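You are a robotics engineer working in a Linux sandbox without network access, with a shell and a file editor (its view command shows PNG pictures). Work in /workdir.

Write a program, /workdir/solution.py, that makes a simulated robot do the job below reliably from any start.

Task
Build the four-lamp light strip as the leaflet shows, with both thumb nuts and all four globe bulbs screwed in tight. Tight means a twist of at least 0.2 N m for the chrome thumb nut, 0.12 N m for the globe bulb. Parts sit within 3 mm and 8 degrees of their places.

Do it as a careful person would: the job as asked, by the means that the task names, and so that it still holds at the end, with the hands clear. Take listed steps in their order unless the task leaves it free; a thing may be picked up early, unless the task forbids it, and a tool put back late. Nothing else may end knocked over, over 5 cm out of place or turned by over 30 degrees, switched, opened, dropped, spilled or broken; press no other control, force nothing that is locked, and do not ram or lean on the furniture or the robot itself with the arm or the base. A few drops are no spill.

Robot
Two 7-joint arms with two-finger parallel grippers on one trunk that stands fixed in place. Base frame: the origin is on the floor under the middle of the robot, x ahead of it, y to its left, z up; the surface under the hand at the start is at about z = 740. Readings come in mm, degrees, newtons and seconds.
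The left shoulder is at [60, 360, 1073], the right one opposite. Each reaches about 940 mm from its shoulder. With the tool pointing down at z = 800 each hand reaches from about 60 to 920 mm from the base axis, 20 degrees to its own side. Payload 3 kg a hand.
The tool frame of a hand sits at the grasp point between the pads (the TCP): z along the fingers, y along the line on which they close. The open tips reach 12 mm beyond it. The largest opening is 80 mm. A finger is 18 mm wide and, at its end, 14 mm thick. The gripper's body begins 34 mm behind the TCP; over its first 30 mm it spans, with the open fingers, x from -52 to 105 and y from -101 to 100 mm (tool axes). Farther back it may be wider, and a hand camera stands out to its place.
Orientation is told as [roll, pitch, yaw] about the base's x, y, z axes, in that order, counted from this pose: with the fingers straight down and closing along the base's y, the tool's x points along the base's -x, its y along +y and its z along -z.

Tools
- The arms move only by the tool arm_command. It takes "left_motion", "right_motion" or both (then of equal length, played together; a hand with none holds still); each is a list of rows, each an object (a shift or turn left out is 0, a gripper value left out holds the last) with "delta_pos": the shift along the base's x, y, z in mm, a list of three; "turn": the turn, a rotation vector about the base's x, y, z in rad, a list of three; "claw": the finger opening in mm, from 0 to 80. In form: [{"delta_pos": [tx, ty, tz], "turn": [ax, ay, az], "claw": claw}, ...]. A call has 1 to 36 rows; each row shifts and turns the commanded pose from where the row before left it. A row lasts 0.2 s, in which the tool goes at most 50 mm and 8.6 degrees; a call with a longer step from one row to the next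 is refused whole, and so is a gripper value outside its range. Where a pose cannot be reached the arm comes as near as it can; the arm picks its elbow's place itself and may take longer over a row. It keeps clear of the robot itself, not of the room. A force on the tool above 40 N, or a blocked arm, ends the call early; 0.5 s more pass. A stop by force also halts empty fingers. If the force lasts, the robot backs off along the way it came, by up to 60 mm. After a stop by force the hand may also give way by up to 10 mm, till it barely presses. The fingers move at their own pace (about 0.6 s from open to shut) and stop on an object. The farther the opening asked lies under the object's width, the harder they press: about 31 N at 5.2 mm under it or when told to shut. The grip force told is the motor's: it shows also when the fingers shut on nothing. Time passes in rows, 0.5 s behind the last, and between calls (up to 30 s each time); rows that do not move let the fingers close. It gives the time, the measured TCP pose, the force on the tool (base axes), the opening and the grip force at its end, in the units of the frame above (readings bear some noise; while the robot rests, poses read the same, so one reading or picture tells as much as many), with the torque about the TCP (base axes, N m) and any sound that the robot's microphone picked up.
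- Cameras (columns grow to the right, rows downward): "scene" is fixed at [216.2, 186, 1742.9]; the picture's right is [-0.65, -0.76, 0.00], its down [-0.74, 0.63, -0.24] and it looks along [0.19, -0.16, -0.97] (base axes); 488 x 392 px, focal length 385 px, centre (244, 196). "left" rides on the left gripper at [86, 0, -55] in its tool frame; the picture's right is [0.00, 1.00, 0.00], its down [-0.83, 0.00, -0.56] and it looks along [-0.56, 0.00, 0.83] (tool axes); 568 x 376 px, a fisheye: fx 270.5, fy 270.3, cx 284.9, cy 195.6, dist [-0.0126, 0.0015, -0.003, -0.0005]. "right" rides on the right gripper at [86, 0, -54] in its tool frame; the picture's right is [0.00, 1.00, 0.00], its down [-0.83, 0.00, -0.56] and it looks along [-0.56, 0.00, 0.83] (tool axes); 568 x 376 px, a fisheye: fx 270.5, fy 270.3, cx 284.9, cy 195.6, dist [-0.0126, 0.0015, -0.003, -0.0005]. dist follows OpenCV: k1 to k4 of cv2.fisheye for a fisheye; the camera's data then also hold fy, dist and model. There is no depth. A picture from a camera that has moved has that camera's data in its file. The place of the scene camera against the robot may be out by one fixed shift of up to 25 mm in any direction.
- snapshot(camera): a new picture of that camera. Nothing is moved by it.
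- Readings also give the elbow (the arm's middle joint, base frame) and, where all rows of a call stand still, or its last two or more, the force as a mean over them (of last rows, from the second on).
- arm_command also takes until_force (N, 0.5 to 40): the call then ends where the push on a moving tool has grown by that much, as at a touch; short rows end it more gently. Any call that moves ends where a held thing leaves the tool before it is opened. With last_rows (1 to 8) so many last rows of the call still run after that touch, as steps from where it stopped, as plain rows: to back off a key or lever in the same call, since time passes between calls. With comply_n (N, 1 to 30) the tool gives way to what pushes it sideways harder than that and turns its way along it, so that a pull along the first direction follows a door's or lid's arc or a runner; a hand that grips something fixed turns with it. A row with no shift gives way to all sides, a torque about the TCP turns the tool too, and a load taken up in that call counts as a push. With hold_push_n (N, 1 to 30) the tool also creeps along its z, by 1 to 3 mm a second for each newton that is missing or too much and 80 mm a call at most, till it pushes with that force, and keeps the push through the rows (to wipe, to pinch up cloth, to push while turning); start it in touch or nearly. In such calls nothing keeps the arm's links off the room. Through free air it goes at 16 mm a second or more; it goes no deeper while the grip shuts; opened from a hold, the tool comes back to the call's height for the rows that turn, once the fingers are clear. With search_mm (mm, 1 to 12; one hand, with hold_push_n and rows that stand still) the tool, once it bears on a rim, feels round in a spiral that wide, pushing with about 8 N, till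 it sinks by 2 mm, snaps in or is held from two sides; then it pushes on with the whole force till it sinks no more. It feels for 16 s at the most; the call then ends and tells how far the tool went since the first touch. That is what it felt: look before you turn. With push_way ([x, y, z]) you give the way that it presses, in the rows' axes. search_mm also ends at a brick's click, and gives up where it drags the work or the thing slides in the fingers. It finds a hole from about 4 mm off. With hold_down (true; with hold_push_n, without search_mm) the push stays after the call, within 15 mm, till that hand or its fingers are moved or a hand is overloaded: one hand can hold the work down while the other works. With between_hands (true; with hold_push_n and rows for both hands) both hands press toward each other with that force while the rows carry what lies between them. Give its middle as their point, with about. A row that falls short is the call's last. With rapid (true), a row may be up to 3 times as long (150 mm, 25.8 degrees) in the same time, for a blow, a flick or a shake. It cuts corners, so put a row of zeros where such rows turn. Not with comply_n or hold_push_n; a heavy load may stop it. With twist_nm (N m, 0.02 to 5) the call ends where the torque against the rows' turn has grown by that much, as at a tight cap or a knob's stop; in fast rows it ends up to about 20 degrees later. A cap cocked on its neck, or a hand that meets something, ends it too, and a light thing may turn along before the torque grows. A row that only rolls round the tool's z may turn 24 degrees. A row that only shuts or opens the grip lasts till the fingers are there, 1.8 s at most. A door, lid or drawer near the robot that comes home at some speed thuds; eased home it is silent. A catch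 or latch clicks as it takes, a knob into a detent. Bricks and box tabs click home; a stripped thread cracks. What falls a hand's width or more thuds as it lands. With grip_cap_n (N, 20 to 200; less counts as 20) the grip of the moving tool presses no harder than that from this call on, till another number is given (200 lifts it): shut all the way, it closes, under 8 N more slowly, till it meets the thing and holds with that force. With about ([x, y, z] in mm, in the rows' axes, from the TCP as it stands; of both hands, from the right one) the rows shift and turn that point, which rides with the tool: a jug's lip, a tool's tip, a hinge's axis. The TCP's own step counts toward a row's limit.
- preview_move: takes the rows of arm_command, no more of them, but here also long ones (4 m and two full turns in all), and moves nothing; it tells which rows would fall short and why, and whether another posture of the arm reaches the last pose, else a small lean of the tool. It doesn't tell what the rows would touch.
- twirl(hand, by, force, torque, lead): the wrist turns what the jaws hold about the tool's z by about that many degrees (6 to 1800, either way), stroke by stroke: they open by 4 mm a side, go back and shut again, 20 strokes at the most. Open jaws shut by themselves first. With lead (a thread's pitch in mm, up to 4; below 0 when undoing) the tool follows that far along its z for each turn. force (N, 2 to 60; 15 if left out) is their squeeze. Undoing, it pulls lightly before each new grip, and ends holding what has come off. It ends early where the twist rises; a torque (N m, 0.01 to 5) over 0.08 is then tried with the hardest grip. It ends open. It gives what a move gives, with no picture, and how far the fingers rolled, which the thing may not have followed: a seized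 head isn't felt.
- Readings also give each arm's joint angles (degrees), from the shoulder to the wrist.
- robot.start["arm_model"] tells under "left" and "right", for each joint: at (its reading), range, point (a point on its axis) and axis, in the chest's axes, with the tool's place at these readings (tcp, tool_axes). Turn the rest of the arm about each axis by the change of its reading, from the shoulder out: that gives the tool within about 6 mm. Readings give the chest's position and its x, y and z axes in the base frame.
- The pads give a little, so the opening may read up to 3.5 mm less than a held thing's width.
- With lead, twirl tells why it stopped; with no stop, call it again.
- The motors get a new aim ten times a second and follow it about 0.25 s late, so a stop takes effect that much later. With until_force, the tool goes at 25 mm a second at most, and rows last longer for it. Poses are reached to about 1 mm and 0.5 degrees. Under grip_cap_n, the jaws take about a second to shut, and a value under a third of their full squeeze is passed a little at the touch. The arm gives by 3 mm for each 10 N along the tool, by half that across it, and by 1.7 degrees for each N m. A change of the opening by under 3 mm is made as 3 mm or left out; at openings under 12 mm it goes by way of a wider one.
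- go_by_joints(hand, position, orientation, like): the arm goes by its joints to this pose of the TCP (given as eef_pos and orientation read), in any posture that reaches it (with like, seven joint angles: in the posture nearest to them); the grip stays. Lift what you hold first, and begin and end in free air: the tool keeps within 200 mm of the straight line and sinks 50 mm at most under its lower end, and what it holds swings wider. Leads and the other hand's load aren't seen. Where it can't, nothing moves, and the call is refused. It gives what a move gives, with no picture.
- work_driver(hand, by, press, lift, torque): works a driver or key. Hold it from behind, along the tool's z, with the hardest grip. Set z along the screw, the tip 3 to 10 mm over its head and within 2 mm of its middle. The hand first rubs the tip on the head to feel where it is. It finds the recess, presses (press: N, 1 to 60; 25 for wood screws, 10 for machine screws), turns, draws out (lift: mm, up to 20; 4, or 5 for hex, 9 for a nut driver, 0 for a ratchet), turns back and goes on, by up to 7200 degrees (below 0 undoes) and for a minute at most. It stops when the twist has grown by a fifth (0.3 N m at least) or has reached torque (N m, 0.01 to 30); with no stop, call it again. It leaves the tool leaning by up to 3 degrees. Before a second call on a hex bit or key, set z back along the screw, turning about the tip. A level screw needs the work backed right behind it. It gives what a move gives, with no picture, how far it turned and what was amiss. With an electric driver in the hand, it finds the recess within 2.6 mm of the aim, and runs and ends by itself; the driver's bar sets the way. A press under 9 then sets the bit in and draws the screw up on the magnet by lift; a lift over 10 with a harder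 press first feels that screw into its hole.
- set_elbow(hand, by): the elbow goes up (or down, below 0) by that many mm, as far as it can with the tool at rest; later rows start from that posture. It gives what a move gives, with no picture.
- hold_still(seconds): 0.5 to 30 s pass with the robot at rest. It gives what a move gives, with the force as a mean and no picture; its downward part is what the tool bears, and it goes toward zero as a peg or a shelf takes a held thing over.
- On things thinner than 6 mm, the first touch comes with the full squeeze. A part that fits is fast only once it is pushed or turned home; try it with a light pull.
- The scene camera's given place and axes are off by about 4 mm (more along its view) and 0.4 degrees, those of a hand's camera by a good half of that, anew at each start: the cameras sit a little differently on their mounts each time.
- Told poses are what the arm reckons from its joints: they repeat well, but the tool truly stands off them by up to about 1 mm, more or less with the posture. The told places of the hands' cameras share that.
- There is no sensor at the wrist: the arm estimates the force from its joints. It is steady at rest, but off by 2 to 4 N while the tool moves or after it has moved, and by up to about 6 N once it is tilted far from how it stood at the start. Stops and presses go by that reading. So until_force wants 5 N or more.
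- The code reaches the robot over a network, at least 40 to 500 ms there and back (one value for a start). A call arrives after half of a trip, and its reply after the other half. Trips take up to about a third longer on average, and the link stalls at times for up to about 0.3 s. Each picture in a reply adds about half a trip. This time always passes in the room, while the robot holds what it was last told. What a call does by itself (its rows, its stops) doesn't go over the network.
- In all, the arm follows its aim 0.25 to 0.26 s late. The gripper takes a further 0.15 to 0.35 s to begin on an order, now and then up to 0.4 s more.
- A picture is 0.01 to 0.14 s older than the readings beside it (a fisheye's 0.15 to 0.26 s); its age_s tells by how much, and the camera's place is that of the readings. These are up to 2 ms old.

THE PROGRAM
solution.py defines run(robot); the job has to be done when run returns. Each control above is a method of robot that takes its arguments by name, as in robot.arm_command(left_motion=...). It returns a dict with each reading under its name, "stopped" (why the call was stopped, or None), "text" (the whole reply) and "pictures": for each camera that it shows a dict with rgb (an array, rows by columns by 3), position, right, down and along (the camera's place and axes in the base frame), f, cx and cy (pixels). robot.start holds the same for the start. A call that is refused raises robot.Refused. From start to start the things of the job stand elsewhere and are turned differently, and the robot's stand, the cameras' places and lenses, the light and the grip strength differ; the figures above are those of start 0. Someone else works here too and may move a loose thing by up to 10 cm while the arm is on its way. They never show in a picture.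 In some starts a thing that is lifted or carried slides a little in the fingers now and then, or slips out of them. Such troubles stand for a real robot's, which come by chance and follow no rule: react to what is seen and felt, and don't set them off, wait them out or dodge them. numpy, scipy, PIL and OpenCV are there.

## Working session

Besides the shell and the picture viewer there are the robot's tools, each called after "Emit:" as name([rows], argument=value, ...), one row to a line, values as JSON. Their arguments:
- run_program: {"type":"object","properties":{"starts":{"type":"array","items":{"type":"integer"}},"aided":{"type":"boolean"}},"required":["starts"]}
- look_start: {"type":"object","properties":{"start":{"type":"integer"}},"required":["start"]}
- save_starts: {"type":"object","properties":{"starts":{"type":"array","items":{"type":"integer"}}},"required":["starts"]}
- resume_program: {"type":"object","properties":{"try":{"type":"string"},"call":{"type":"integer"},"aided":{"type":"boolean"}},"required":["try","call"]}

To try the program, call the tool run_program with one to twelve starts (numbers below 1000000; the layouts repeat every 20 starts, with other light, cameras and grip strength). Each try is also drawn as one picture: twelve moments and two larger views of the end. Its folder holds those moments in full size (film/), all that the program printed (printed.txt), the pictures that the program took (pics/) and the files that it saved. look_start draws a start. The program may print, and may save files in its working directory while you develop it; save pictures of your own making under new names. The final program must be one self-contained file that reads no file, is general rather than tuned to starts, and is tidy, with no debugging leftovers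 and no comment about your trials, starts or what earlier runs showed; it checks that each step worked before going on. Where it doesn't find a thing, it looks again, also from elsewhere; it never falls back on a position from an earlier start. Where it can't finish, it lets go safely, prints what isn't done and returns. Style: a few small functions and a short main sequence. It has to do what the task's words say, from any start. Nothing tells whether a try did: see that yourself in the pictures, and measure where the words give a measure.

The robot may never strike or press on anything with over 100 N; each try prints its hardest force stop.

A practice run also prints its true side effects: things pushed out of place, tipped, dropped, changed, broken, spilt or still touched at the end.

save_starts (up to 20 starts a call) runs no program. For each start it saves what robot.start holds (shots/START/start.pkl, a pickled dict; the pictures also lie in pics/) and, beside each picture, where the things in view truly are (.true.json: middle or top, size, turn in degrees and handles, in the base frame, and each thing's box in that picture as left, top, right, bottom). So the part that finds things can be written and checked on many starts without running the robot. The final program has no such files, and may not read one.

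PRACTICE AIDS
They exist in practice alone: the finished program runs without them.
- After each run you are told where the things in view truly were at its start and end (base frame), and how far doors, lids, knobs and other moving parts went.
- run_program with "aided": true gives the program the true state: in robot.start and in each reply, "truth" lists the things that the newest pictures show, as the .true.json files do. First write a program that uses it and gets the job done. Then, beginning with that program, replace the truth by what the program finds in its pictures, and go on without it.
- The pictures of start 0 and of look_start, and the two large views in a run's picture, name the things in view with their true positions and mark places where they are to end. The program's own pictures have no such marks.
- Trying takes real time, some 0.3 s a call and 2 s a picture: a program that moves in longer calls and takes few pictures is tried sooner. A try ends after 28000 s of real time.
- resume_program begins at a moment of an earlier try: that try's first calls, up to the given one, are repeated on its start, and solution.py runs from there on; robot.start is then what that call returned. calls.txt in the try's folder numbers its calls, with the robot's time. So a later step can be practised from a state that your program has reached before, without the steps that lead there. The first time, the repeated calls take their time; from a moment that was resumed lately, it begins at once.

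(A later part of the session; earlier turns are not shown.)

```bash
cd /workdir; ls; wc -l src/*.py; cat mk.sh; cat src/a.py
```

```text
__pycache__
dev
m.png
mk.sh
pics
runs
shots
solution.py
src
start0
tmp
  211 src/a.py
  215 src/b.py
  177 src/c.py
  357 src/d.py
   54 src/z.py
 1014 total
#!/bin/bash
# mk.sh [extra files]: development build;  mk.sh final: the program alone
cd /workdir
if [ "$1" = final ]; then cat src/a.py src/b.py src/c.py src/d.py > solution.py; else cat src/a.py src/b.py src/c.py src/d.py src/z.py "$@" > solution.py; fi
python3 -m py_compile solution.py && wc -l solution.py
"""Builds the four-lamp light strip with the left arm and its hand camera.

Every part is a few simple solids whose outlines are matched to the edges in the pictures. That finds the
parts, calibrates the camera, and measures how a part sits in the fingers. Units: mm, degrees, base frame.
"""
from collections import namedtuple
from itertools import product

import cv2
import numpy as np
from scipy.linalg import block_diag
from scipy.spatial.transform import Rotation

UP = np.array([0.0, 0.0, 1.0])
LEVEL = np.eye(3)
DOWN = np.diag([-1.0, 1.0, -1.0])  # the tool's axes at no roll, pitch or yaw
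TABLE_Z = 740.0
BOARD_THICKNESS = 12.0
POCKETS = (-52.5, 52.5, -157.5, 157.5)  # along the strip, from its middle
STUDS = (-105.0, 105.0)


class Failure(Exception):
    """A step that can't be finished."""


# ---------------------------------------------------------------- shapes

Solid = namedtuple("Solid", "centre half round")  # round: how many of its axes are round
ANGLES = np.linspace(0, 2 * np.pi, 49)
CIRCLE = np.c_[np.cos(ANGLES), np.sin(ANGLES), 0 * ANGLES]
SQUARE = np.array([[1, 1, 0], [-1, 1, 0], [-1, -1, 0], [1, -1, 0], [1, 1, 0.0]])


def box(half_x, half_y, low, high, x=0.0, y=0.0):
    return Solid(np.array([x, y, (low + high) / 2]), np.array([half_x, half_y, (high - low) / 2]), 0)


def tube(radius, low, high, x=0.0):
    return box(radius, radius, low, high, x)._replace(round=2)


def ball(radius, low, high):
    return box(radius, radius, low, high)._replace(round=3)


def ring(radius, z, x=0.0):
    return CIRCLE * radius + [x, 0, z]


def turned(yaw, pitch=0.0, roll=0.0):
    return Rotation.from_euler("xyz", [roll, pitch, yaw], degrees=True).as_matrix()


def wrap(angle, period=360.0):
    return (angle + period / 2) % period - period / 2


def skin(solid, spacing=5.0):
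    """Points all over the surface of a solid."""
    grid = np.array(list(product(*[np.linspace(-1, 1, 2 + int(2 * h / spacing)) for h in solid.half])))
    grid = grid[np.abs(grid).max(1) == 1]
    part = grid[:, :solid.round]
    part *= (np.abs(part).max(1, initial=0) / (np.linalg.norm(part, axis=1) + 1e-9))[:, None]
    return grid * solid.half + solid.centre


def gap(solid, points):
    """How far points are from a solid (below zero inside it)."""
    k, offset = solid.round, np.abs(points - solid.centre)
    out = offset[:, k:] - solid.half[k:]
    if k:
        out = np.c_[out, (np.linalg.norm(offset[:, :k] / solid.half[:k], axis=1) - 1) * solid.half[:k].min()]
    return np.linalg.norm(np.maximum(out, 0), axis=1) + np.minimum(out.max(1), 0)


def hides(solid, points, eye, grown):
    """Which points a solid hides from the eye."""
    k, half = solid.round, solid.half + grown
    start, way = (points - solid.centre) / half, (eye - points) / half + 1e-12
    a, b = (-1 - start[:, k:]) / way[:, k:], (1 - start[:, k:]) / way[:, k:]
    enter, leave = np.minimum(a, b).max(1, initial=0), np.maximum(a, b).min(1, initial=1)
    if k:
        start, way = start[:, :k], way[:, :k]
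        a, b = (way * way).sum(1), (start * way).sum(1)
        root = np.sqrt(np.maximum(b * b - a * ((start * start).sum(1) - 1), 0))
        enter, leave = np.maximum(enter, (-b - root) / a), np.minimum(leave, (root - b) / a)
    return enter < leave


def contours(solid, eye):
    """The lines that a solid can show to the eye."""
    eye = (eye - solid.centre) / solid.half
    if solid.round == 3:
        far = max(np.linalg.norm(eye), 1.01)
        facing = turned(*np.degrees([np.arctan2(eye[1], eye[0]), np.arccos(eye[2] / far)]))
        lines = [ring(np.sqrt(1 - far ** -2), 1 / far) @ facing.T]
    else:
        rim, corners = SQUARE, SQUARE[:4]
        if solid.round:
            graze = np.arctan2(eye[1], eye[0]) + np.array([1, -1]) * np.arccos(1 / max(np.hypot(*eye[:2]), 1))
            rim, corners = CIRCLE, np.c_[np.cos(graze), np.sin(graze), 0 * graze]
        lines = [rim + UP, rim - UP] + [np.array([c - UP, c + UP]) for c in corners]
    return [line * solid.half + solid.centre for line in lines]


def beads(lines, spacing):
    """Evenly spaced points along lines, and the lines' directions there."""
    starts, ways = np.vstack([line[:-1] for line in lines]), np.vstack([np.diff(line, axis=0) for line in lines])
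    lengths = np.linalg.norm(ways, axis=1)
    ends = np.cumsum(lengths)
    along = np.arange(spacing / 2, ends[-1], spacing)
    i = np.searchsorted(ends, along)
    ways = ways[i] / lengths[i, None]
    return starts[i] + ways * (along - ends[i] + lengths[i])[:, None], ways


class Kind:
    """A shape standing on its foot, and how it is gripped.

    period: the turn after which it looks the same (0 if round); grip: height of the grasp point; width: size
    between the pads; lean: how far from upright it may be let go and still come to stand.
    """

    def __init__(self, name, solids, marks=(), tint="pale", period=0, grip=0, width=0, lean=0):
        self.name, self.solids, self.marks, self.tint = name, solids, list(marks), tint
        self.period, self.grip, self.width, self.lean = period, grip, width, lean
        self.skin = np.vstack([skin(solid) for solid in solids])
        self.height = self.skin[:, 2].max()
        self.radius = np.hypot(*self.skin[:, :2].T).max()
        self.core = 0.8 * self.skin[::len(self.skin) // 12] + 0.2 * self.skin.mean(0)


HOLDER = Kind("lampholder", [box(12.85, 12.85, 0, 9.3), tube(11.27, 9.3, 45.2)], [ring(7.57, 45.1)],
              period=90, grip=36, width=23, lean=22)
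SPACER = Kind("spacer", [tube(7.9, 0, 19.85)], [ring(3.4, 19.85), ring(3.4, 0)], "dark", grip=18, width=16, lean=29)
NUT = Kind("thumb nut", [tube(12, 0, 13.2), ball(10.3, 7, 18.5)], [ring(3.4, 0)], grip=15, width=25, lean=35)
SLEEVE = Kind("sleeve", [tube(17, 0, 23.3)], [ring(12.33, 23.3), ring(12.33, 0)], "brass", grip=20, width=34, lean=35)
BULB = Kind("bulb", [ball(25.1, 24.8, 75), tube(6.6, 2, 26)], grip=50, width=50)
COVER = Kind("cover", [box(210, 29.1, 0, 20.9)],
             [ring(12.5, 20.9, x) for x in POCKETS] + [ring(3.7, 20.9, x) for x in STUDS],
             period=180, grip=16, width=58)
WALLS = [wall for x in POCKETS for side in (15.1, -15.1)
         for wall in (box(1.3, 16.4, 3.4, 11, x + side), box(16.4, 1.3, 3.4, 11, x, side))]
PAN = Kind("back pan", [box(205, 24.8, 0, 3.4), *WALLS] + [tube(2.85, 3.4, 39.8, x) for x in STUDS], period=180)
SOCKET = Kind("socket", [tube(11.27, 44.9, 45.2)], HOLDER.marks)
RACK = Kind("bulb rack", [box(23, 68, 0, 19)])
PEG = Kind("peg", [tube(2.5, 0, 14)])
KIT = {PAN: 1, COVER: 1, BULB: 4, SLEEVE: 4, HOLDER: 4, SPACER: 2, NUT: 2}

# The leaflet's steps. foot: the part's final height over the board; entry: the height that it must clear;
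# guide: what shows where its seat is; thread: how deep it is screwed in, the pitch, and the twist in N m.
Thread = namedtuple("Thread", "depth lead torque")
Step = namedtuple("Step", "kind places foot entry guide thread")
STEPS = [Step(HOLDER, POCKETS, 4, 11, PAN, None),
         Step(SPACER, STUDS, 4, 40, PAN, None),
         Step(COVER, (0.0,), 6, 50, PAN, None),
         Step(NUT, STUDS, 27, 40, PAN, Thread(6, 1.0, 0.22)),
         Step(SLEEVE, POCKETS, 27, 50, HOLDER, None),
         Step(BULB, POCKETS, 31, 50, SOCKET, Thread(8, 2.8, 0.22))]


def hand_solids(opening):
    """The gripper in its tool frame: body and fingers, then the camera's stalk and the box behind."""
    y = opening / 2
    fingers = [solid for side in (1, -1) for solid in (
        box(9, 8, -9, 12, 0, side * (y + 7.5)), box(10, 11, -21, -9, 0, side * (y + 15)),
        box(11, 13, -34, -21, 0, side * (y + 21)))]
    return [box(23, 101, -150, -34), *fingers, box(53, 21, -100, -34, 53), box(26, 45, -150, -52, -26)]


class Thing:
    """A shape at a place: pos is the middle of its foot, the columns of axes are its own axes."""

    def __init__(self, kind, pos, axes=LEVEL):
        self.kind, self.pos, self.axes = kind, np.array(pos, float), axes

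    def world(self, points):
        return np.asarray(points) @ self.axes.T + self.pos

    def local(self, points):
        return (points - self.pos) @ self.axes

    def carrying(self, other):
        """Where another thing is, if its place is told in this one's frame."""
        return Thing(other.kind, self.world(other.pos), self.axes @ other.axes)

    def seeing(self, other):
        """Another thing's place in this one's frame."""
        return Thing(other.kind, self.local(other.pos), self.axes.T @ other.axes)

    def shift(self, twist):
        self.pos, self.axes = self.pos + twist[:3], Rotation.from_rotvec(twist[3:]).as_matrix() @ self.axes

    @property
    def yaw(self):
        return np.degrees(np.arctan2(self.axes[1, 0], self.axes[0, 0]))

    @property
    def tilt(self):
        return np.degrees(np.arccos(np.clip(self.axes[2, 2], -1, 1)))

    @property
    def fallen(self):
        return bool(self.tilt > 25)

    @property
    def grasp_point(self):
        return self.world(self.kind.grip * UP)
```

```bash
cd /workdir; cat src/b.py
```

```text
# ---------------------------------------------------------------- seeing

class View:
    """One picture of the hand camera. mount is the camera's true place against its told one."""

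    def __init__(self, picture, tool, opening, mount):
        self.picture, self.tool, self.opening, self.mount = picture, tool, opening, mount
        axes = np.array([picture["right"], picture["down"], picture["along"]]).T
        self.told = Thing(None, picture["position"], Rotation.from_matrix(axes).as_matrix())
        self.rgb = cv2.GaussianBlur(picture["rgb"].astype(np.float32), (0, 0), 0.7)
        slope = cv2.Sobel(self.rgb, -1, 1, 0, scale=1 / 8) + 1j * cv2.Sobel(self.rgb, -1, 0, 1, scale=1 / 8)
        doubled = (slope * slope).sum(2)
        self.edges = (doubled / (np.abs(doubled) + 15 ** 2)).astype(np.complex64)
        red, blue = self.rgb[..., 0] + 8, self.rgb[..., 2] + 8
        warm = (red - blue) / (red + blue)
        self.tints = {"pale": np.clip((0.21 - warm) / 0.1, 0, 1), "brass": np.clip((warm - 0.26) / 0.08, 0, 1),
                      "dark": np.clip((150 - self.rgb.max(2)) / 50, 0, 1)}

    @property
    def eye(self):
        return self.told.world(self.mount.pos)

    def project(self, points):
        lens = self.picture
        seen = (points - self.eye) @ (self.told.axes @ self.mount.axes)
        aside = np.hypot(seen[..., 0], seen[..., 1]) + 1e-9
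        angle = np.arctan2(aside, seen[..., 2])
        scale = angle * np.polyval([*lens["dist"][::-1], 1], np.minimum(angle * angle, 2)) / aside
        return seen[..., :2] * scale[..., None] * [lens["f"], lens["fy"]] + [lens["cx"], lens["cy"]]

    def sample(self, image, points):
        pixels = np.rint(self.project(points)).astype(int)
        return image[pixels[..., 1].clip(0, image.shape[0] - 1), pixels[..., 0].clip(0, image.shape[1] - 1)]

    def outline(self, thing, others=(), spacing=2.0):
        """The visible points on a thing's edges: places, pixels, normals, and their share of all that face us."""
        kind, eye, lens = thing.kind, thing.local(self.eye), self.picture
        points, ways = beads([line for solid in kind.solids for line in contours(solid, eye)] + kind.marks, spacing)
        facing = ~np.any([hides(solid, points, eye, -0.15) for solid in kind.solids], 0)
        points, ways = thing.world(points[facing]), ways[facing] @ thing.axes.T
        pixels = self.project(points)
        seen = (pixels > 5).all(1) & (pixels < np.array(self.rgb.shape[1::-1]) - 6).all(1)
        seen &= np.hypot(*(pixels - [lens["cx"], lens["cy"]]).T) < 1.02 * lens["f"]
        screens = [(other, other.kind.solids) for other in others if other is not thing]
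        for screen, solids in screens + [(self.tool, hand_solids(self.opening)[:-2])]:
            local, eye = screen.local(points), screen.local(self.eye)
            for solid in solids:
                seen &= ~hides(solid, local, eye, 0.3)
        points, pixels = points[seen], pixels[seen]
        normals = (self.project(points + 0.1 * ways[seen]) - pixels) @ [1j, -1]
        return points, pixels, normals / (np.abs(normals) + 1e-12), seen.sum() / max(len(seen), 1)

    def nearest_edges(self, pixels, normals, reach):
        """How far along each normal the picture has an edge, and how sure that is."""
        steps = np.arange(-3 * reach - 1, 3 * reach + 1.1, 0.5)
        probes = (pixels @ [1, 1j])[:, None] + normals[:, None] * steps
        colours = cv2.remap(self.rgb, np.float32(probes.real), np.float32(probes.imag), cv2.INTER_CUBIC,
                            borderMode=cv2.BORDER_REPLICATE)
        change = np.linalg.norm(colours[:, 2:] - colours[:, :-2], axis=2)
        before, here, after = change[:, :-2], change[:, 1:-1], change[:, 2:]
        peak = (here > before) & (here >= after)
        offsets = steps[2:-2] + peak * 0.25 * (before - after) / np.minimum(before - 2 * here + after, -1e-6)
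        trust = peak * here ** 2 / (here ** 2 + 15 ** 2) * np.exp(-0.5 * (offsets / reach) ** 2)
        best = np.arange(len(pixels)), trust.argmax(1)
        return offsets[best], trust[best]

    def equations(self, thing, others, reach):
        """Normal equations for the small shift and turn of a thing that would lay its outline on the edges."""
        points, pixels, normals, _ = self.outline(thing, others)
        if not len(points):
            return np.zeros((6, 6)), np.zeros(6)
        offsets, trust = self.nearest_edges(pixels, normals, reach)
        rates = (((self.project(points[:, None] + 0.01 * LEVEL) - pixels[:, None]) @ [100, 100j])
                 * normals.conj()[:, None]).real
        rates = np.c_[rates, np.cross(points - thing.pos, rates)]
        weighted = 0.1 * trust * rates.T  # neighbouring points share their errors
        return weighted @ rates, weighted @ offsets

    def scan(self, kind, axes, spots, edges, others=()):
        """How well the picture matches a kind of thing at each of many spots."""
        tint = self.sample(self.tints[kind.tint], spots[:, None] + kind.core @ axes.T).mean(1)
        hopeful = np.flatnonzero(tint > 0.3)
        tiles = np.rint((spots[hopeful] - spots.mean(0)) / (50 + kind.radius)) @ [1, 1e2, 1e4]
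        scores = np.zeros(len(spots))
        for tile in np.unique(tiles):
            some = hopeful[tiles == tile]
            model = Thing(kind, spots[some].mean(0), axes)
            points, _, normals, share = self.outline(model, others, 2 + kind.radius / 12)
            if share > 0.1:
                found = self.sample(edges, points + (spots[some] - model.pos)[:, None])
                scores[some] = (found * normals.conj() ** 2).real.mean(1) * min(1, share / 0.5)
        return scores * np.minimum(1, tint / 0.5)

    def softened(self, blur, known=()):
        """The edges, blurred by so many pixels, without those that known things explain."""
        explained = np.zeros(self.edges.shape, np.uint8)
        for thing in known:
            columns, rows = np.rint(self.outline(thing, known, 0.7)[1]).astype(int).T
            explained[rows, columns] = 1
        edges = self.edges * (1 - cv2.dilate(explained, np.ones((5, 5))))
        return cv2.GaussianBlur(edges.real, (0, 0), blur) + 1j * cv2.GaussianBlur(edges.imag, (0, 0), blur)


def evidence(views, thing, others):
    """How well a thing's outline lies on edges (0 to 1), and the share of it that is in sight."""
    matches, shares = [[0.0]], []
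    for view in views:
        points, _, normals, share = view.outline(thing, others)
        matches.append((view.sample(view.edges, points) * normals.conj() ** 2).real)
        shares.append(share)
    return np.concatenate(matches).mean(), max(shares)


def refine(views, thing, others, play, frame=LEVEL, reaches=(2.5, 2, 1.5, 1, 1)):
    """Lays a thing's outline on the edges. play: how far it may shift (mm) and turn (degrees) in frame's axes."""
    frame = block_diag(frame, frame)
    stiffness = frame @ np.diag((np.r_[play[:3], np.radians(play[3:])] + 1e-6) ** -2.0) @ frame.T
    moved = np.zeros(6)
    for reach in reaches:
        terms = [view.equations(thing, others, reach) for view in views]
        step = np.linalg.solve(stiffness + sum(t[0] for t in terms), sum(t[1] for t in terms) - stiffness @ moved)
        thing.shift(step)
        moved += step


def lattice(middle, spans, spacing):
    ticks = [spacing * np.arange(-int(span / spacing), int(span / spacing) + 1) for span in spans]
    return np.stack(np.meshgrid(*ticks), -1).reshape(-1, 3) + middle


def snap(view, thing, others, spans, turns=(0,)):
    """Moves a thing to its best match within spans (mm) and turns (degrees about the upright)."""
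    spots, edges = lattice(thing.pos, spans, 1.0), view.softened(1.2)
    others = [other for other in others if other is not thing]
    scores = np.array([view.scan(thing.kind, turned(turn) @ thing.axes, spots, edges, others) for turn in turns])
    if scores.max() > 0.1:
        turn, spot = np.unravel_index(scores.argmax(), scores.shape)
        thing.pos, thing.axes = spots[spot], turned(turns[turn]) @ thing.axes


def postures(kind, fallen):
    """The ways in which a kind of thing may rest: its axes, and its foot's height over the ground."""
    yaws = np.arange(0, kind.period, min(15, 600 / kind.radius)) if kind.period else [0]
    found = [(turned(yaw), 0.0) for yaw in yaws]
    if fallen and kind is not COVER:
        pitch = 69 if kind is BULB else 90
        for yaw in range(0, 360, 15):
            axes = turned(yaw, pitch)
            found.append((axes, -(kind.skin @ axes[2]).min()))
    return found


def search(views, kind, known, middle, spans, grounds, count, fallen=False):
    """The best matches for a kind of thing in a region, as (score, thing), best first."""
    edges = [view.softened(1.5 + kind.radius / 150, known) for view in views]
    spots = np.vstack([lattice([*middle[:2], z], [*spans, 0], 2.5 + kind.radius / 80) for z in grounds])
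    guesses = []
    for axes, height in postures(kind, fallen):
        places = spots + height * UP
        scores = np.mean([view.scan(kind, axes, places, e) for view, e in zip(views, edges)], 0)
        for _ in range(count + 2):
            best = scores.argmax()
            guesses.append((scores[best], Thing(kind, places[best], axes)))
            scores[np.hypot(*(places - places[best])[:, :2].T) < 14] = -1
    guesses = sorted(guesses, key=lambda guess: -guess[0])[:4 * count + 6]
    matches = []
    for _, thing in guesses:
        lying = 15 * (thing.tilt > 45)
        refine(views, thing, known, [5, 5, 5, lying, lying, 15], reaches=(3, 2, 2, 1.5, 1.5, 1, 1, 1))
        matches.append((np.mean([evidence([view], thing, known)[0] for view in views]), thing))
    distinct = []
    for score, thing in sorted(matches, key=lambda match: -match[0]):
        if all(np.linalg.norm(thing.grasp_point - other.grasp_point) > 15 for _, other in distinct):
            distinct.append((score, thing))
    return distinct[:count]


def calibrate(views, things, mount, reaches):
    """Adjusts the camera's mount, the board's height and the places of the things on it to all the views."""
    size = 7 + 3 * len(things)
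    for reach in reaches:
        normal, pull = 0.001 * np.eye(size), np.zeros(size)
        for view, (i, thing) in product(views, enumerate(things)):
            twist = np.zeros((6, size))  # how each unknown moves the thing as the camera sees it
            twist[:, :6] = -block_diag(view.told.axes, view.told.axes)
            twist[:3, 3:6] = np.cross(thing.pos - view.eye, view.told.axes.T).T
            twist[2, 6] = twist[0, 7 + 3 * i] = twist[1, 8 + 3 * i] = 1
            twist[5, 9 + 3 * i] = thing.kind.period > 0
            weights, pulls = view.equations(thing, things, reach)
            normal += twist.T @ weights @ twist
            pull += twist.T @ pulls
        step = np.linalg.solve(normal, pull)
        mount.shift(step[:6])
        for thing, (x, y, turn) in zip(things, step[7:].reshape(-1, 3)):
            thing.shift(np.array([x, y, step[6], 0, 0, turn]))


def follow(view, things, others):
    """Shifts and turns things as one, by a little, to where a picture shows them."""
    stiffness, moved = np.diag([1, 1, np.radians(0.3) ** -2]) / 4, np.zeros(3)
    twists = np.zeros((len(things), 6, 3))
    twists[:, 0, 0] = twists[:, 1, 1] = twists[:, 5, 2] = 1
    twists[:, :3, 2] = np.cross(UP, [thing.pos - things[0].pos for thing in things])
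    for reach in (4, 3, 2, 1.5, 1, 1):
        normal, pull = stiffness.copy(), -stiffness @ moved
        for thing, twist in zip(things, twists):
            weights, pulls = view.equations(thing, others, reach)
            normal += twist.T @ weights @ twist
            pull += twist.T @ pulls
        step = np.linalg.solve(normal, pull)
        moved += step
        for thing, twist in zip(things, twists):
            thing.shift(twist @ step)
```

```bash
cd /workdir; cat src/c.py
```

```text
# ---------------------------------------------------------------- the arm

class Slipped(Exception):
    """The held part has left the fingers."""


class Hand:
    """One hand. pos and angles (yaw, pitch, roll) are its commanded pose; the yaw is counted without wrapping."""

    def __init__(self, robot, side):
        self.robot, self.side, self.state = robot, side, robot.start
        self.pos, self.angles = self.read("eef_pos"), self.read("orientation")[::-1]

    def read(self, name):
        return np.array(self.state[f"{self.side}_{name}"], float)

    @property
    def tool(self):
        return Thing(None, self.read("eef_pos"), turned(*self.read("orientation")[::-1]) @ DOWN)

    def send(self, rows, **guard):
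        self.state = self.robot.arm_command(**{f"{self.side}_motion": rows}, **guard)
        return not self.state["stopped"]

    def rows(self, pos, angles, pace):
        count = int(max(1, np.ceil(np.linalg.norm(pos - self.pos) / pace),
                        np.ceil(np.linalg.norm(angles - self.angles) / 7)))
        axes = [turned(*a) for a in np.linspace(self.angles, angles, count + 1)]
        return [{"delta_pos": ((pos - self.pos) / count).tolist(),
                 "turn": Rotation.from_matrix(after @ before.T).as_rotvec().tolist()}
                for before, after in zip(axes, axes[1:])]

    def move(self, pos, angles=None, pace=30, claw=None, rest=0, **guard):
        """Goes straight to a pose at pace mm a row. Tells whether it got there without being stopped."""
        pos, angles = np.array(pos, float), self.angles if angles is None else np.array(angles, float)
        rows = self.rows(pos, angles, pace) + [{}] * rest
        if claw is not None:
            rows[0]["claw"] = float(claw)
        wrist = self.read("joint angles")[6]
        if all(self.send(rows[i:i + 36], **guard) for i in range(0, len(rows), 36)):
            self.pos, self.angles = pos, angles
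            return True
        if guard:
            self.pos[2] = self.read("eef_pos")[2]  # guarded moves go straight down
        else:
            self.angles = self.angles + [self.read("joint angles")[6] - wrist, 0, 0]
            self.trust_readings(1)
        return False

    def trust_readings(self, share):
        """Draws the commanded pose that we reckon with toward the measured one."""
        self.pos = self.pos + share * (self.read("eef_pos") - self.pos)
        self.angles = self.angles + share * wrap(self.read("orientation")[::-1] - self.angles)

    def grip(self, opening):
        self.send([{"claw": float(opening)}])

    def turn_exactly(self, yaw):
        """Sets the yaw finely. The wrist leaves out small steps, so it goes there by a detour."""
        for _ in range(4):
            miss = wrap(yaw - self.read("orientation")[2])
            if abs(miss) < 0.12:
                break
            angles = self.angles + [miss, 0, 0]
            self.move(self.pos, angles + [2, 0, 0])
            self.move(self.pos, angles, rest=1)

    def wobble_down(self, depth):
        """Sinks slowly while swaying to all sides, so that rims that meet slip past each other."""
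        beats = np.arange(2 * int(depth) + 1)
        sway = 1.2 * np.sin(beats * np.pi / 2) * np.exp(1j * beats * np.pi / 5)
        steps = np.diff(np.c_[sway.real, sway.imag, -beats / 2], axis=0)
        if self.send([{"delta_pos": step.tolist()} for step in steps], until_force=14):
            self.pos = self.pos + steps.sum(0)
        else:
            self.pos = self.read("eef_pos")

    def twirl(self, thread):
        """Screws on for a while. Tells how far the fingers rolled, and whether the twist was reached."""
        wrist = self.read("joint angles")[6]
        self.state = self.robot.twirl(hand=self.side, by=1800, force=15, torque=thread.torque, lead=thread.lead)
        self.angles = self.angles + [self.read("joint angles")[6] - wrist, 0, 0]
        self.trust_readings(1)
        return self.state["fingers rolled"], "torque asked for" in self.state["text"]

    def wrist_range(self):
        """The yaws that the wrist reaches from here."""
        turns = self.state.get(f"{self.side} joints allow a turn about the tool's z of", (280, -80))
        return self.angles[0] - max(turns), self.angles[0] - min(turns)


class Bench:
    """The working hand and all that is known of the things. grasp is the held part's place in the tool's frame."""

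    def __init__(self, robot):
        self.robot, self.hand = robot, Hand(robot, "left")
        self.mount = Thing(None, np.zeros(3))
        self.things, self.fixtures, self.loose, self.overviews = [], [], [], []
        self.pan = self.held = self.grasp = self.width = self.origin = None
        self.board_z = TABLE_Z + BOARD_THICKNESS

    def others(self, thing):
        return [other for other in self.things if other is not thing]

    def hold(self, part):
        """Notes a part as gripped, and where it came from."""
        self.held, self.grasp = part, self.hand.tool.seeing(part)
        self.grasp.pos[1] -= self.grasp.grasp_point[1]  # the jaws have centred it
        self.width = self.hand.read("opening")
        self.origin = np.r_[part.grasp_point[:2], part.world(part.kind.skin)[:, 2].min()], self.hand.angles

    def move(self, *pose, **how):
        """Moves the hand, and the held part with it."""
        arrived = self.hand.move(*pose, **how)
        if self.held:
            carried = self.hand.tool.carrying(self.grasp)
            self.held.pos, self.held.axes = carried.pos, carried.axes
            if self.hand.read("opening") < self.width - 6 or "left the tool" in self.hand.state["text"]:
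                self.held = None
                raise Slipped
        if not arrived and "until_force" not in how:
            raise Failure("the arm was stopped on its way")
        return arrived

    def lower(self, z):
        """Goes down to a height, but no farther than to a touch."""
        return self.move([*self.hand.pos[:2], z], pace=3, until_force=7)

    def look(self):
        """A picture; the hand has to be at rest."""
        picture = self.robot.snapshot(camera="left")["pictures"]["left"]
        return View(picture, self.hand.tool, float(self.hand.read("opening")), self.mount)

    def look_closely(self):
        """A picture, with everything that rests on the board brought in line with it."""
        view = self.look()
        follow(view, self.others(self.held), self.things)
        return view

    def clearance(self, pos, angles, opening, part, with_held=False):
        """The room between the hand at a pose and everything but a part."""
        tool, things = Thing(None, pos, turned(*angles) @ DOWN), self.others(part) + self.fixtures
        points = np.vstack([np.empty((0, 3))] + [thing.world(thing.kind.skin) for thing in things])
        points = points[np.linalg.norm(points - pos, axis=1) < 260]
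        gaps = [gap(solid, tool.local(points)) for solid in hand_solids(opening)]
        if with_held and self.held:
            local = tool.carrying(self.grasp).local(points)
            gaps += [gap(solid, local) - 4 for solid in self.held.kind.solids]
        return np.concatenate(gaps).min(initial=100)

    def travel(self, pos, angles, claw=None):
        """Goes up, across and down to a pose, no higher than the things on the way call for, and comes to rest."""
        hand, pos = self.hand, np.array(pos, float)
        opening = max(claw or 0, hand.read("opening"))
        count = 2 + int(np.linalg.norm(pos - hand.pos) / 15 + np.linalg.norm(angles - hand.angles) / 10)
        path = list(zip(np.linspace(hand.pos, pos, count), np.linspace(hand.angles, angles, count)))
        z = max(hand.pos[2], pos[2])
        while any(self.clearance([*p[:2], z], a, opening, self.held, True) < 11 for p, a in path):
            z += 4
        if z > hand.pos[2] + 1:
            self.move([*hand.pos[:2], z], pace=10 if self.held else 30)
        pace = 20 if self.held else 40
        if z > pos[2] + 1:
            self.move([*pos[:2], z], angles, pace, claw)
            self.move(pos, pace=pace / 2, rest=3)
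        else:
            self.move(pos, angles, pace, claw, rest=3)
        miss = np.linalg.norm(hand.read("eef_pos") - hand.pos)
        hand.trust_readings(1 if miss > 1.2 else 0.4)
        if miss > 10:
            raise Failure("the arm can't reach a place")

    def look_from(self, pos, yaw=0, pitch=0, claw=80):
        self.travel(pos, np.array([yaw, pitch, 0.0]), claw)
        return self.look()
```

```bash
cd /workdir; cat src/d.py
```

```text
# ---------------------------------------------------------------- finding the parts

SURE = 0.38  # the match that counts as having found a thing


def survey(bench):
    """Finds the whole kit and calibrates the camera on it."""
    views = bench.overviews
    for viewpoints in ([(520, 0, 360, 22), (480, 200, 240, 15), (480, -100, 240, 15)],
                       [(420, 100, 400, 15), (560, 250, 300, 25), (560, -150, 300, 25)]):
        views[:] = [bench.look_from([x, y, TABLE_Z + z], 0, pitch) for x, y, z, pitch in viewpoints]
        found = []
        for kind, count in KIT.items():
            matches = search(views[:1] if kind.radius > 100 else views, kind, found, [500, 0], [280, 450],
                             [bench.board_z], count)
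            found += [thing for score, thing in matches if score > SURE]
        if len(found) == sum(KIT.values()):
            break
    else:
        raise Failure("some parts of the kit can't be seen")
    bench.things, bench.pan, bench.loose = found, found[0], found[1:]
    level = np.median([thing.pos[2] for thing in found])
    for thing in found:
        thing.pos[2], thing.axes = level, turned(thing.yaw)
    views = views + [bench.look_from(bench.pan.pos + [x, 0, z], yaw, pitch) for x, z, yaw, pitch in (
        (15, 150, 0, 25), (-85, 130, 0, -15), (0, 130, 0, 0), (0, 130, -90, 0), (0, 150, -180, 0))]
    calibrate(views, found, bench.mount, (6, 5, 4, 3, 2, 1.5, 1, 1))
    bench.board_z = bench.pan.pos[2]
    bench.fixtures = [Thing(PEG, spacer.pos) for spacer in found if spacer.kind is SPACER]
    bench.fixtures += [Thing(RACK, (bulb.pos + nearest(bench.others(bulb), BULB, bulb.pos).pos) / 2, bench.pan.axes)
                       for bulb in found if bulb.kind is BULB]


def nearest(things, kind, point):
    return min((thing for thing in things if thing.kind is kind), key=lambda t: np.linalg.norm(t.pos - point))


def find_again(bench, part):
    """Looks for a part that isn't where it was, standing or fallen, in ever wider circles."""
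    known, grounds = bench.others(part), bench.board_z + np.array([-BOARD_THICKNESS, 0, 10, 27, 39])
    for span, height, yaws in ((130, 130, (0, 0, -90)), (200, 190, (-45, -135, -180)), (420, 300, (0, 0, -90))):
        middle = np.clip(part.grasp_point, [330, -220, 0], [520, 380, np.inf])
        views = [bench.look_from([*(middle + turned(yaw) @ [40, side * height / 2, 0])[:2], bench.board_z + height],
                                 yaw, 15) for yaw, side in zip(yaws, (1, -1, 0))]
        score, match = search(views, part.kind, known, part.grasp_point, [span, span], grounds, 1, fallen=True)[0]
        if score > SURE:
            part.pos, part.axes = match.pos, match.axes
            if part.tilt < 12:
                settle(bench, part)
            return
    raise Failure(f"a {part.kind.name} is lost")


def settle(bench, part):
    """Puts an upright part level, and on the board or the table if it is that near to one."""
    part.axes = turned(part.yaw)
    for ground in (bench.board_z, bench.board_z - BOARD_THICKNESS):
        if abs(part.pos[2] - ground) < 2.5:
            part.pos[2] = ground


def measure(bench, view, part):
    """Measures a resting part in a close picture. Tells whether it is there."""
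    others, turns = bench.others(part), part.kind.period or part.fallen
    seen = Thing(part.kind, part.pos, part.axes)
    refine([view], seen, others, [1, 1, 0, 0, 0, 3 * bool(turns)])
    if evidence([view], seen, others)[0] < SURE + 0.1:
        snap(view, seen, others, [10, 10, 0], (0, -4, 4, -8, 8) if turns else (0,))
        refine([view], seen, others, [2, 2, 0, 0, 0, 3 * bool(turns)])
    if evidence([view], seen, others)[0] < SURE - 0.08:
        return False
    part.pos, part.axes = seen.pos, seen.axes
    return True


def gone(bench, view, part):
    """Whether a picture shows plainly that a part has left its place."""
    others = bench.others(part)
    match, share = evidence([view], part, others)
    return share > 0.8 and match < 0.2 and not measure(bench, view, Thing(part.kind, part.pos, part.axes))


# ---------------------------------------------------------------- picking and placing

NUDGES = [(0, 0), (0.8, 0), (-0.8, 0), (0, 0.8), (0, -0.8), (1.6, 0), (-1.6, 0), (1.1, 1.1), (-1.1, -1.1),
          (1.1, -1.1), (-1.1, 1.1), (0, 1.8), (0, -1.8), (2.6, 0), (-2.6, 0), (0, 2.8), (0, -2.8)]


def handiest(bench, poses, opening, part):
    """The index of the hand pose (pos, angles) that best joins room for the hand with ease for the wrist."""
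    def merit(pos, angles):
        strain = abs(angles[0] + 190) - 50 if angles[1] > 30 else abs(angles[0] + 75) - 125
        room = bench.clearance(pos, angles, opening, part)
        ease = -abs(angles[0] + 190 * (angles[1] > 30)) / 120
        return min(room, 5) + min(room, 12) / 10 + ease - 100 * (strain > 0)
    return int(np.argmax([merit(*pose) for pose in poses]))


def grasp_pose(bench, part, opening):
    """Where the hand takes a part from above."""
    if part.fallen:  # if there is room, with its top toward the camera, so that it can be tipped up
        toward = np.degrees(np.arctan2(-part.axes[1, 2], -part.axes[0, 2]))
        low, high = bench.hand.wrist_range()
        yaws = [low + (toward + turn - low) % 360 for turn in (0, 180, 90, -90)[:2 if part.kind is BULB else 4]]
        poses = [(part.grasp_point + max(0, 13.5 - part.kind.width / 2) * UP, np.array([yaw, 0, 0]))
                 for yaw in yaws if low + 5 < yaw < high - 5]
        return max(poses, key=lambda pose: min(2, bench.clearance(*pose, opening, part)))
    yaws = [wrap(part.yaw + 70, 180) - 70] if part.kind is COVER else range(-180, 46, 15)
    poses = [(part.grasp_point, np.array([yaw, 0.0, 0.0])) for yaw in yaws]
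    return poses[handiest(bench, poses, opening, part)]


def still_there(bench, view, part):
    """Measures a part in a picture, and looks for it and for any other loose part that has left its place."""
    missing = [] if measure(bench, view, part) else [part]
    missing += [other for other in bench.loose if other is not part and gone(bench, view, other)]
    for other in missing:
        find_again(bench, other)
    return not missing


def pick(bench, part):
    """Takes a part, looking twice on the way down. Tells whether it is in the fingers."""
    hand, kind = bench.hand, part.kind
    opening = min(80, max(kind.width + 18, part.fallen * (kind.height + 8)))
    top = part.world(kind.skin)[:, 2].max()
    if part.fallen:
        bench.travel([*part.grasp_point[:2], top + 65], np.array([-90.0, 0, 0]))
    pos, angles = grasp_pose(bench, part, opening)
    bench.travel([*pos[:2], top + 65], angles, opening)
    if not still_there(bench, bench.look_closely(), part):
        return False
    bench.move([*part.grasp_point[:2], top + 24], pace=10, rest=3)
    if not still_there(bench, bench.look(), part):
        return False
    bench.move([*part.grasp_point[:2], hand.pos[2]], squared(hand.angles, part))
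    if bench.lower(pos[2]):
        hand.grip(0)
        if hand.read("opening") > min(kind.width, kind.height) - 6:
            bench.hold(part)
            return True
        hand.grip(opening)
    else:  # something stands under a fingertip: another turn of the hand is tried next
        bench.fixtures += [Thing(PEG, hand.tool.world([0, side * (opening / 2 + 7), 26])) for side in (1, -1)]
    find_again(bench, part)
    return False


def squared(angles, part):
    """The hand's angles, turned a little so that its pads lie flat on a part that calls for that."""
    way = part.axes[:, 2] if part.fallen else part.axes[:, 0]
    off = wrap(np.degrees(np.arctan2(way[1], way[0])) - angles[0], 90)
    return angles + [off * (part.fallen or part.kind is COVER), 0, 0]


def measure_grasp(bench, view):
    """Measures how the held part sits in the fingers; it may have slid down, or tipped between the pads."""
    kind, others, frame = bench.held.kind, bench.others(bench.held), turned(bench.hand.angles[0])
    tips = (-5, -2.5, 2.5, 5) if kind in (BULB, COVER) else ()
    guesses = [view.tool.carrying(Thing(None, [0, 0, 0], turned(0, tip)).carrying(bench.grasp))
               for tip in (0, 0, *tips)]
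    snap(view, guesses[1], others, [0, 0, 20])
    for guess in guesses:
        refine([view], guess, others, [0.3, 0.5, 3, 0.3, 2 if tips else 0.3, 3 * bool(kind.period)], frame)
    matches = [evidence([view], guess, others)[0] + 0.1 * (guess is guesses[0]) for guess in guesses]
    bench.grasp = view.tool.seeing(guesses[np.argmax(matches)])


def seat_of(bench, step, along, view=None):
    """Where a part is let into the strip (a screwed one goes deeper later), measured anew if a picture is given."""
    spot = bench.pan.world([along, 0, 0])
    guide = bench.pan if step.guide is PAN else nearest(bench.things, HOLDER, spot)
    seen = Thing(step.guide, guide.pos, guide.axes)
    if view:
        others = [bench.held] if step.guide is SOCKET else bench.others(guide)
        if step.guide is not PAN:
            snap(view, seen, others, [2, 2, 0])
        refine([view], seen, others, [0.5, 0.5, 0, 0, 0, 0])
    if step.guide is PAN:
        spot = seen.world([along, 0, 0])
    else:
        spot = guide.pos = seen.pos
    height = step.foot + (step.thread.depth if step.thread else 0)
    return Thing(step.kind, [*spot[:2], bench.board_z + height], bench.pan.axes)


def hand_pose(bench, pos, axes):
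    """The pose of the hand that gives the held part a place."""
    tool_axes = axes @ bench.grasp.axes.T
    yaw, pitch, roll = Rotation.from_matrix(tool_axes @ DOWN).as_euler("xyz", degrees=True)[::-1]
    return pos - tool_axes @ bench.grasp.pos, np.array([wrap(yaw + 90) - 90, pitch, roll])


def insert(bench, step, along):
    """Sets the held part on its seat, trying round the aim if it catches on a rim. Tells whether it went in."""
    hand, part, seat = bench.hand, bench.held, seat_of(bench, step, along)
    rim = (bench.board_z + step.entry - seat.pos[2]) * UP
    turns = [turned(turn) for turn in range(0, 360, part.kind.period or 15)]
    poses = [hand_pose(bench, seat.pos, turn @ seat.axes) for turn in turns]
    choice = handiest(bench, poses, part.kind.width + 11, part)
    bench.travel(poses[choice][0] + rim + 16 * UP, poses[choice][1])
    for nudge in NUDGES:
        view = bench.look_closely()
        measure_grasp(bench, view)
        seat = seat_of(bench, step, along, view)
        pos, angles = hand_pose(bench, seat.pos + [*nudge, 0], turns[choice] @ seat.axes)
        bench.move(pos + rim + 7 * UP, angles, pace=6, rest=1)
        if part.kind is COVER:
            hand.turn_exactly(angles[0])
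            if bench.lower(pos[2] + 28):
                hand.wobble_down(16)
        for _ in range(2):
            bench.lower(pos[2] - 2.5)
            if hand.read("eef_pos")[2] < pos[2] + 2:
                return True
        bench.move([*hand.pos[:2], pos[2] + rim[2] + 16], pace=8, rest=3)
    return False


def let_go(bench):
    """Opens the fingers a little if they grip, and draws the hand up."""
    bench.held = None
    if bench.hand.read("finger_force") > 5:
        bench.hand.grip(min(80, bench.hand.read("opening") + 11))
    bench.move(bench.hand.pos + 55 * UP, pace=12, rest=3)


def set_down(bench, spot, angles):
    """Puts the held part down at a spot, as gently as the hand's bulk allows."""
    tool = Thing(None, [0, 0, 0], turned(*angles) @ DOWN)
    part = tool.carrying(bench.grasp)
    hand_low = min(tool.world(skin(solid, 200))[:, 2].min() for solid in hand_solids(0))
    pos = spot - np.r_[part.grasp_point[:2], min(part.world(part.kind.skin)[:, 2].min() + 1, hand_low - 2)]
    bench.travel(pos + 30 * UP, angles)
    bench.lower(pos[2])
    let_go(bench)


def free_spot(bench):
    """A bare place on the table, beside the kit, where the hand can lie over."""
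    view = bench.overviews[1]
    clutter = np.abs(view.softened(1.5))
    spots = lattice([450, 380, bench.board_z - BOARD_THICKNESS], [80, 200, 0], 20)
    costs = [view.sample(clutter, lattice(spot - [40, 0, 0], [90, 115, 0], 5)).mean() * 1e4
             + np.linalg.norm(spot - bench.pan.pos) / 10 for spot in spots]
    return spots[np.argmin(costs)]


def stand_up(bench):
    """Tips the held, fallen part upright on a free spot, or first lays it there to take it the right way round."""
    part, (ahead, aside, down) = bench.held, bench.grasp.axes[:, 2]
    if ahead > 0.8:
        angles = [-190, min(72, 90 - part.kind.lean + np.degrees(np.arcsin(down))), 0]
    else:
        angles = [-90 + np.degrees(np.arctan2(aside, ahead)) / 2, 0, 0]
    set_down(bench, free_spot(bench), np.array(angles, float))
    find_again(bench, part)


def seated(part, seat):
    off = wrap(part.yaw - seat.yaw, part.kind.period) if part.kind.period else 0
    return np.linalg.norm(part.pos - seat.pos) < 2.8 and part.tilt < 8 and abs(off) < 6


def bring(bench, part, step, along):
    """One try at bringing a part to its seat. Afterwards its place is known, wherever it has got to."""
    if not pick(bench, part):
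        return
    if part.fallen and not (part.kind is BULB and bench.grasp.axes[0, 2] > 0.8):
        stand_up(bench)
    elif not insert(bench, step, along):
        set_down(bench, *bench.origin)
        find_again(bench, part)
    elif step.thread:
        part.pos, part.axes = seat_of(bench, step, along).pos, LEVEL
    else:
        let_go(bench)
        part.pos[2], part.axes = bench.board_z + step.foot, turned(part.yaw)
        if not (measure(bench, bench.look_closely(), part) and seated(part, seat_of(bench, step, along))):
            find_again(bench, part)


def place(bench, step, along):
    """Puts a part on its seat, finding it again whenever it is moved, slips or falls."""
    part = nearest(bench.loose, step.kind, seat_of(bench, step, along).pos)
    for _ in range(12):
        try:
            bring(bench, part, step, along)
        except Slipped:
            part.pos[2] = bench.board_z
            find_again(bench, part)
        if seated(part, seat_of(bench, step, along)):
            bench.loose.remove(part)
            return part
    raise Failure(f"a {part.kind.name} doesn't go into its place")


# ---------------------------------------------------------------- screwing

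def nip_up(hand):
    """Turns a nut on with the hardest grip. Tells whether the pads rode over its corners, which takes 0.3 N m."""
    hand.grip(0)
    openings = []
    for _ in range(14):
        hand.move(hand.pos, hand.angles - [8, 0, 0])
        openings.append(hand.read("opening"))
    hand.grip(NUT.width + 13)
    return np.ptp(openings[-6:]) > 0.7


def screw_in(bench, part, thread):
    """Screws a seated part down until it has made its turns and is tight."""
    hand, upright = bench.hand, np.array([-60.0, 0, 0])
    if not bench.held or np.linalg.norm(hand.read("eef_pos") - part.grasp_point) > 3.5 or abs(hand.angles[1]) > 3:
        let_go(bench)
        bench.travel(part.grasp_point + 50 * UP, upright, part.kind.width + 14)
        if not bench.lower(part.grasp_point[2]):
            raise Failure(f"the fingers can't get round a {part.kind.name}")
    bench.held, start, share = None, part.pos, 0
    for _ in range(7):
        rolled, twisted = hand.twirl(thread)
        share += rolled / 360 * thread.lead / thread.depth
        part.pos = start - min(share, 1) * thread.depth * UP
        bench.move(part.grasp_point, upright if part.kind is NUT else hand.angles * [1, 0, 0])
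        if twisted and share > 0.9 and (part.kind is not NUT or nip_up(hand)):
            let_go(bench)
            return
    raise Failure(f"a {part.kind.name} doesn't come tight")


# ---------------------------------------------------------------- the job

def clear_away(bench):
    """Puts down what is held, and lifts the hand clear of the work."""
    try:
        if bench.held in bench.loose:
            set_down(bench, *bench.origin)
        let_go(bench)
    except (Failure, Slipped):
        bench.hand.grip(min(80, bench.hand.read("opening") + 11))
    bench.hand.move([*bench.hand.pos[:2], bench.board_z + 260])


def run(robot):
    bench, to_do = Bench(robot), [(step, along) for step in STEPS for along in step.places]
    try:
        Hand(robot, "right").move([400, -420, TABLE_Z + 310])
        survey(bench)
        while to_do:
            step, along = to_do[0]
            part = place(bench, step, along)
            if step.thread:
                screw_in(bench, part, step.thread)
            to_do.pop(0)
    except (Failure, robot.Refused) as trouble:
        print(f"Stopped: {trouble}. Not fitted:", ", ".join(step.kind.name for step, _ in to_do))
    clear_away(bench)
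```

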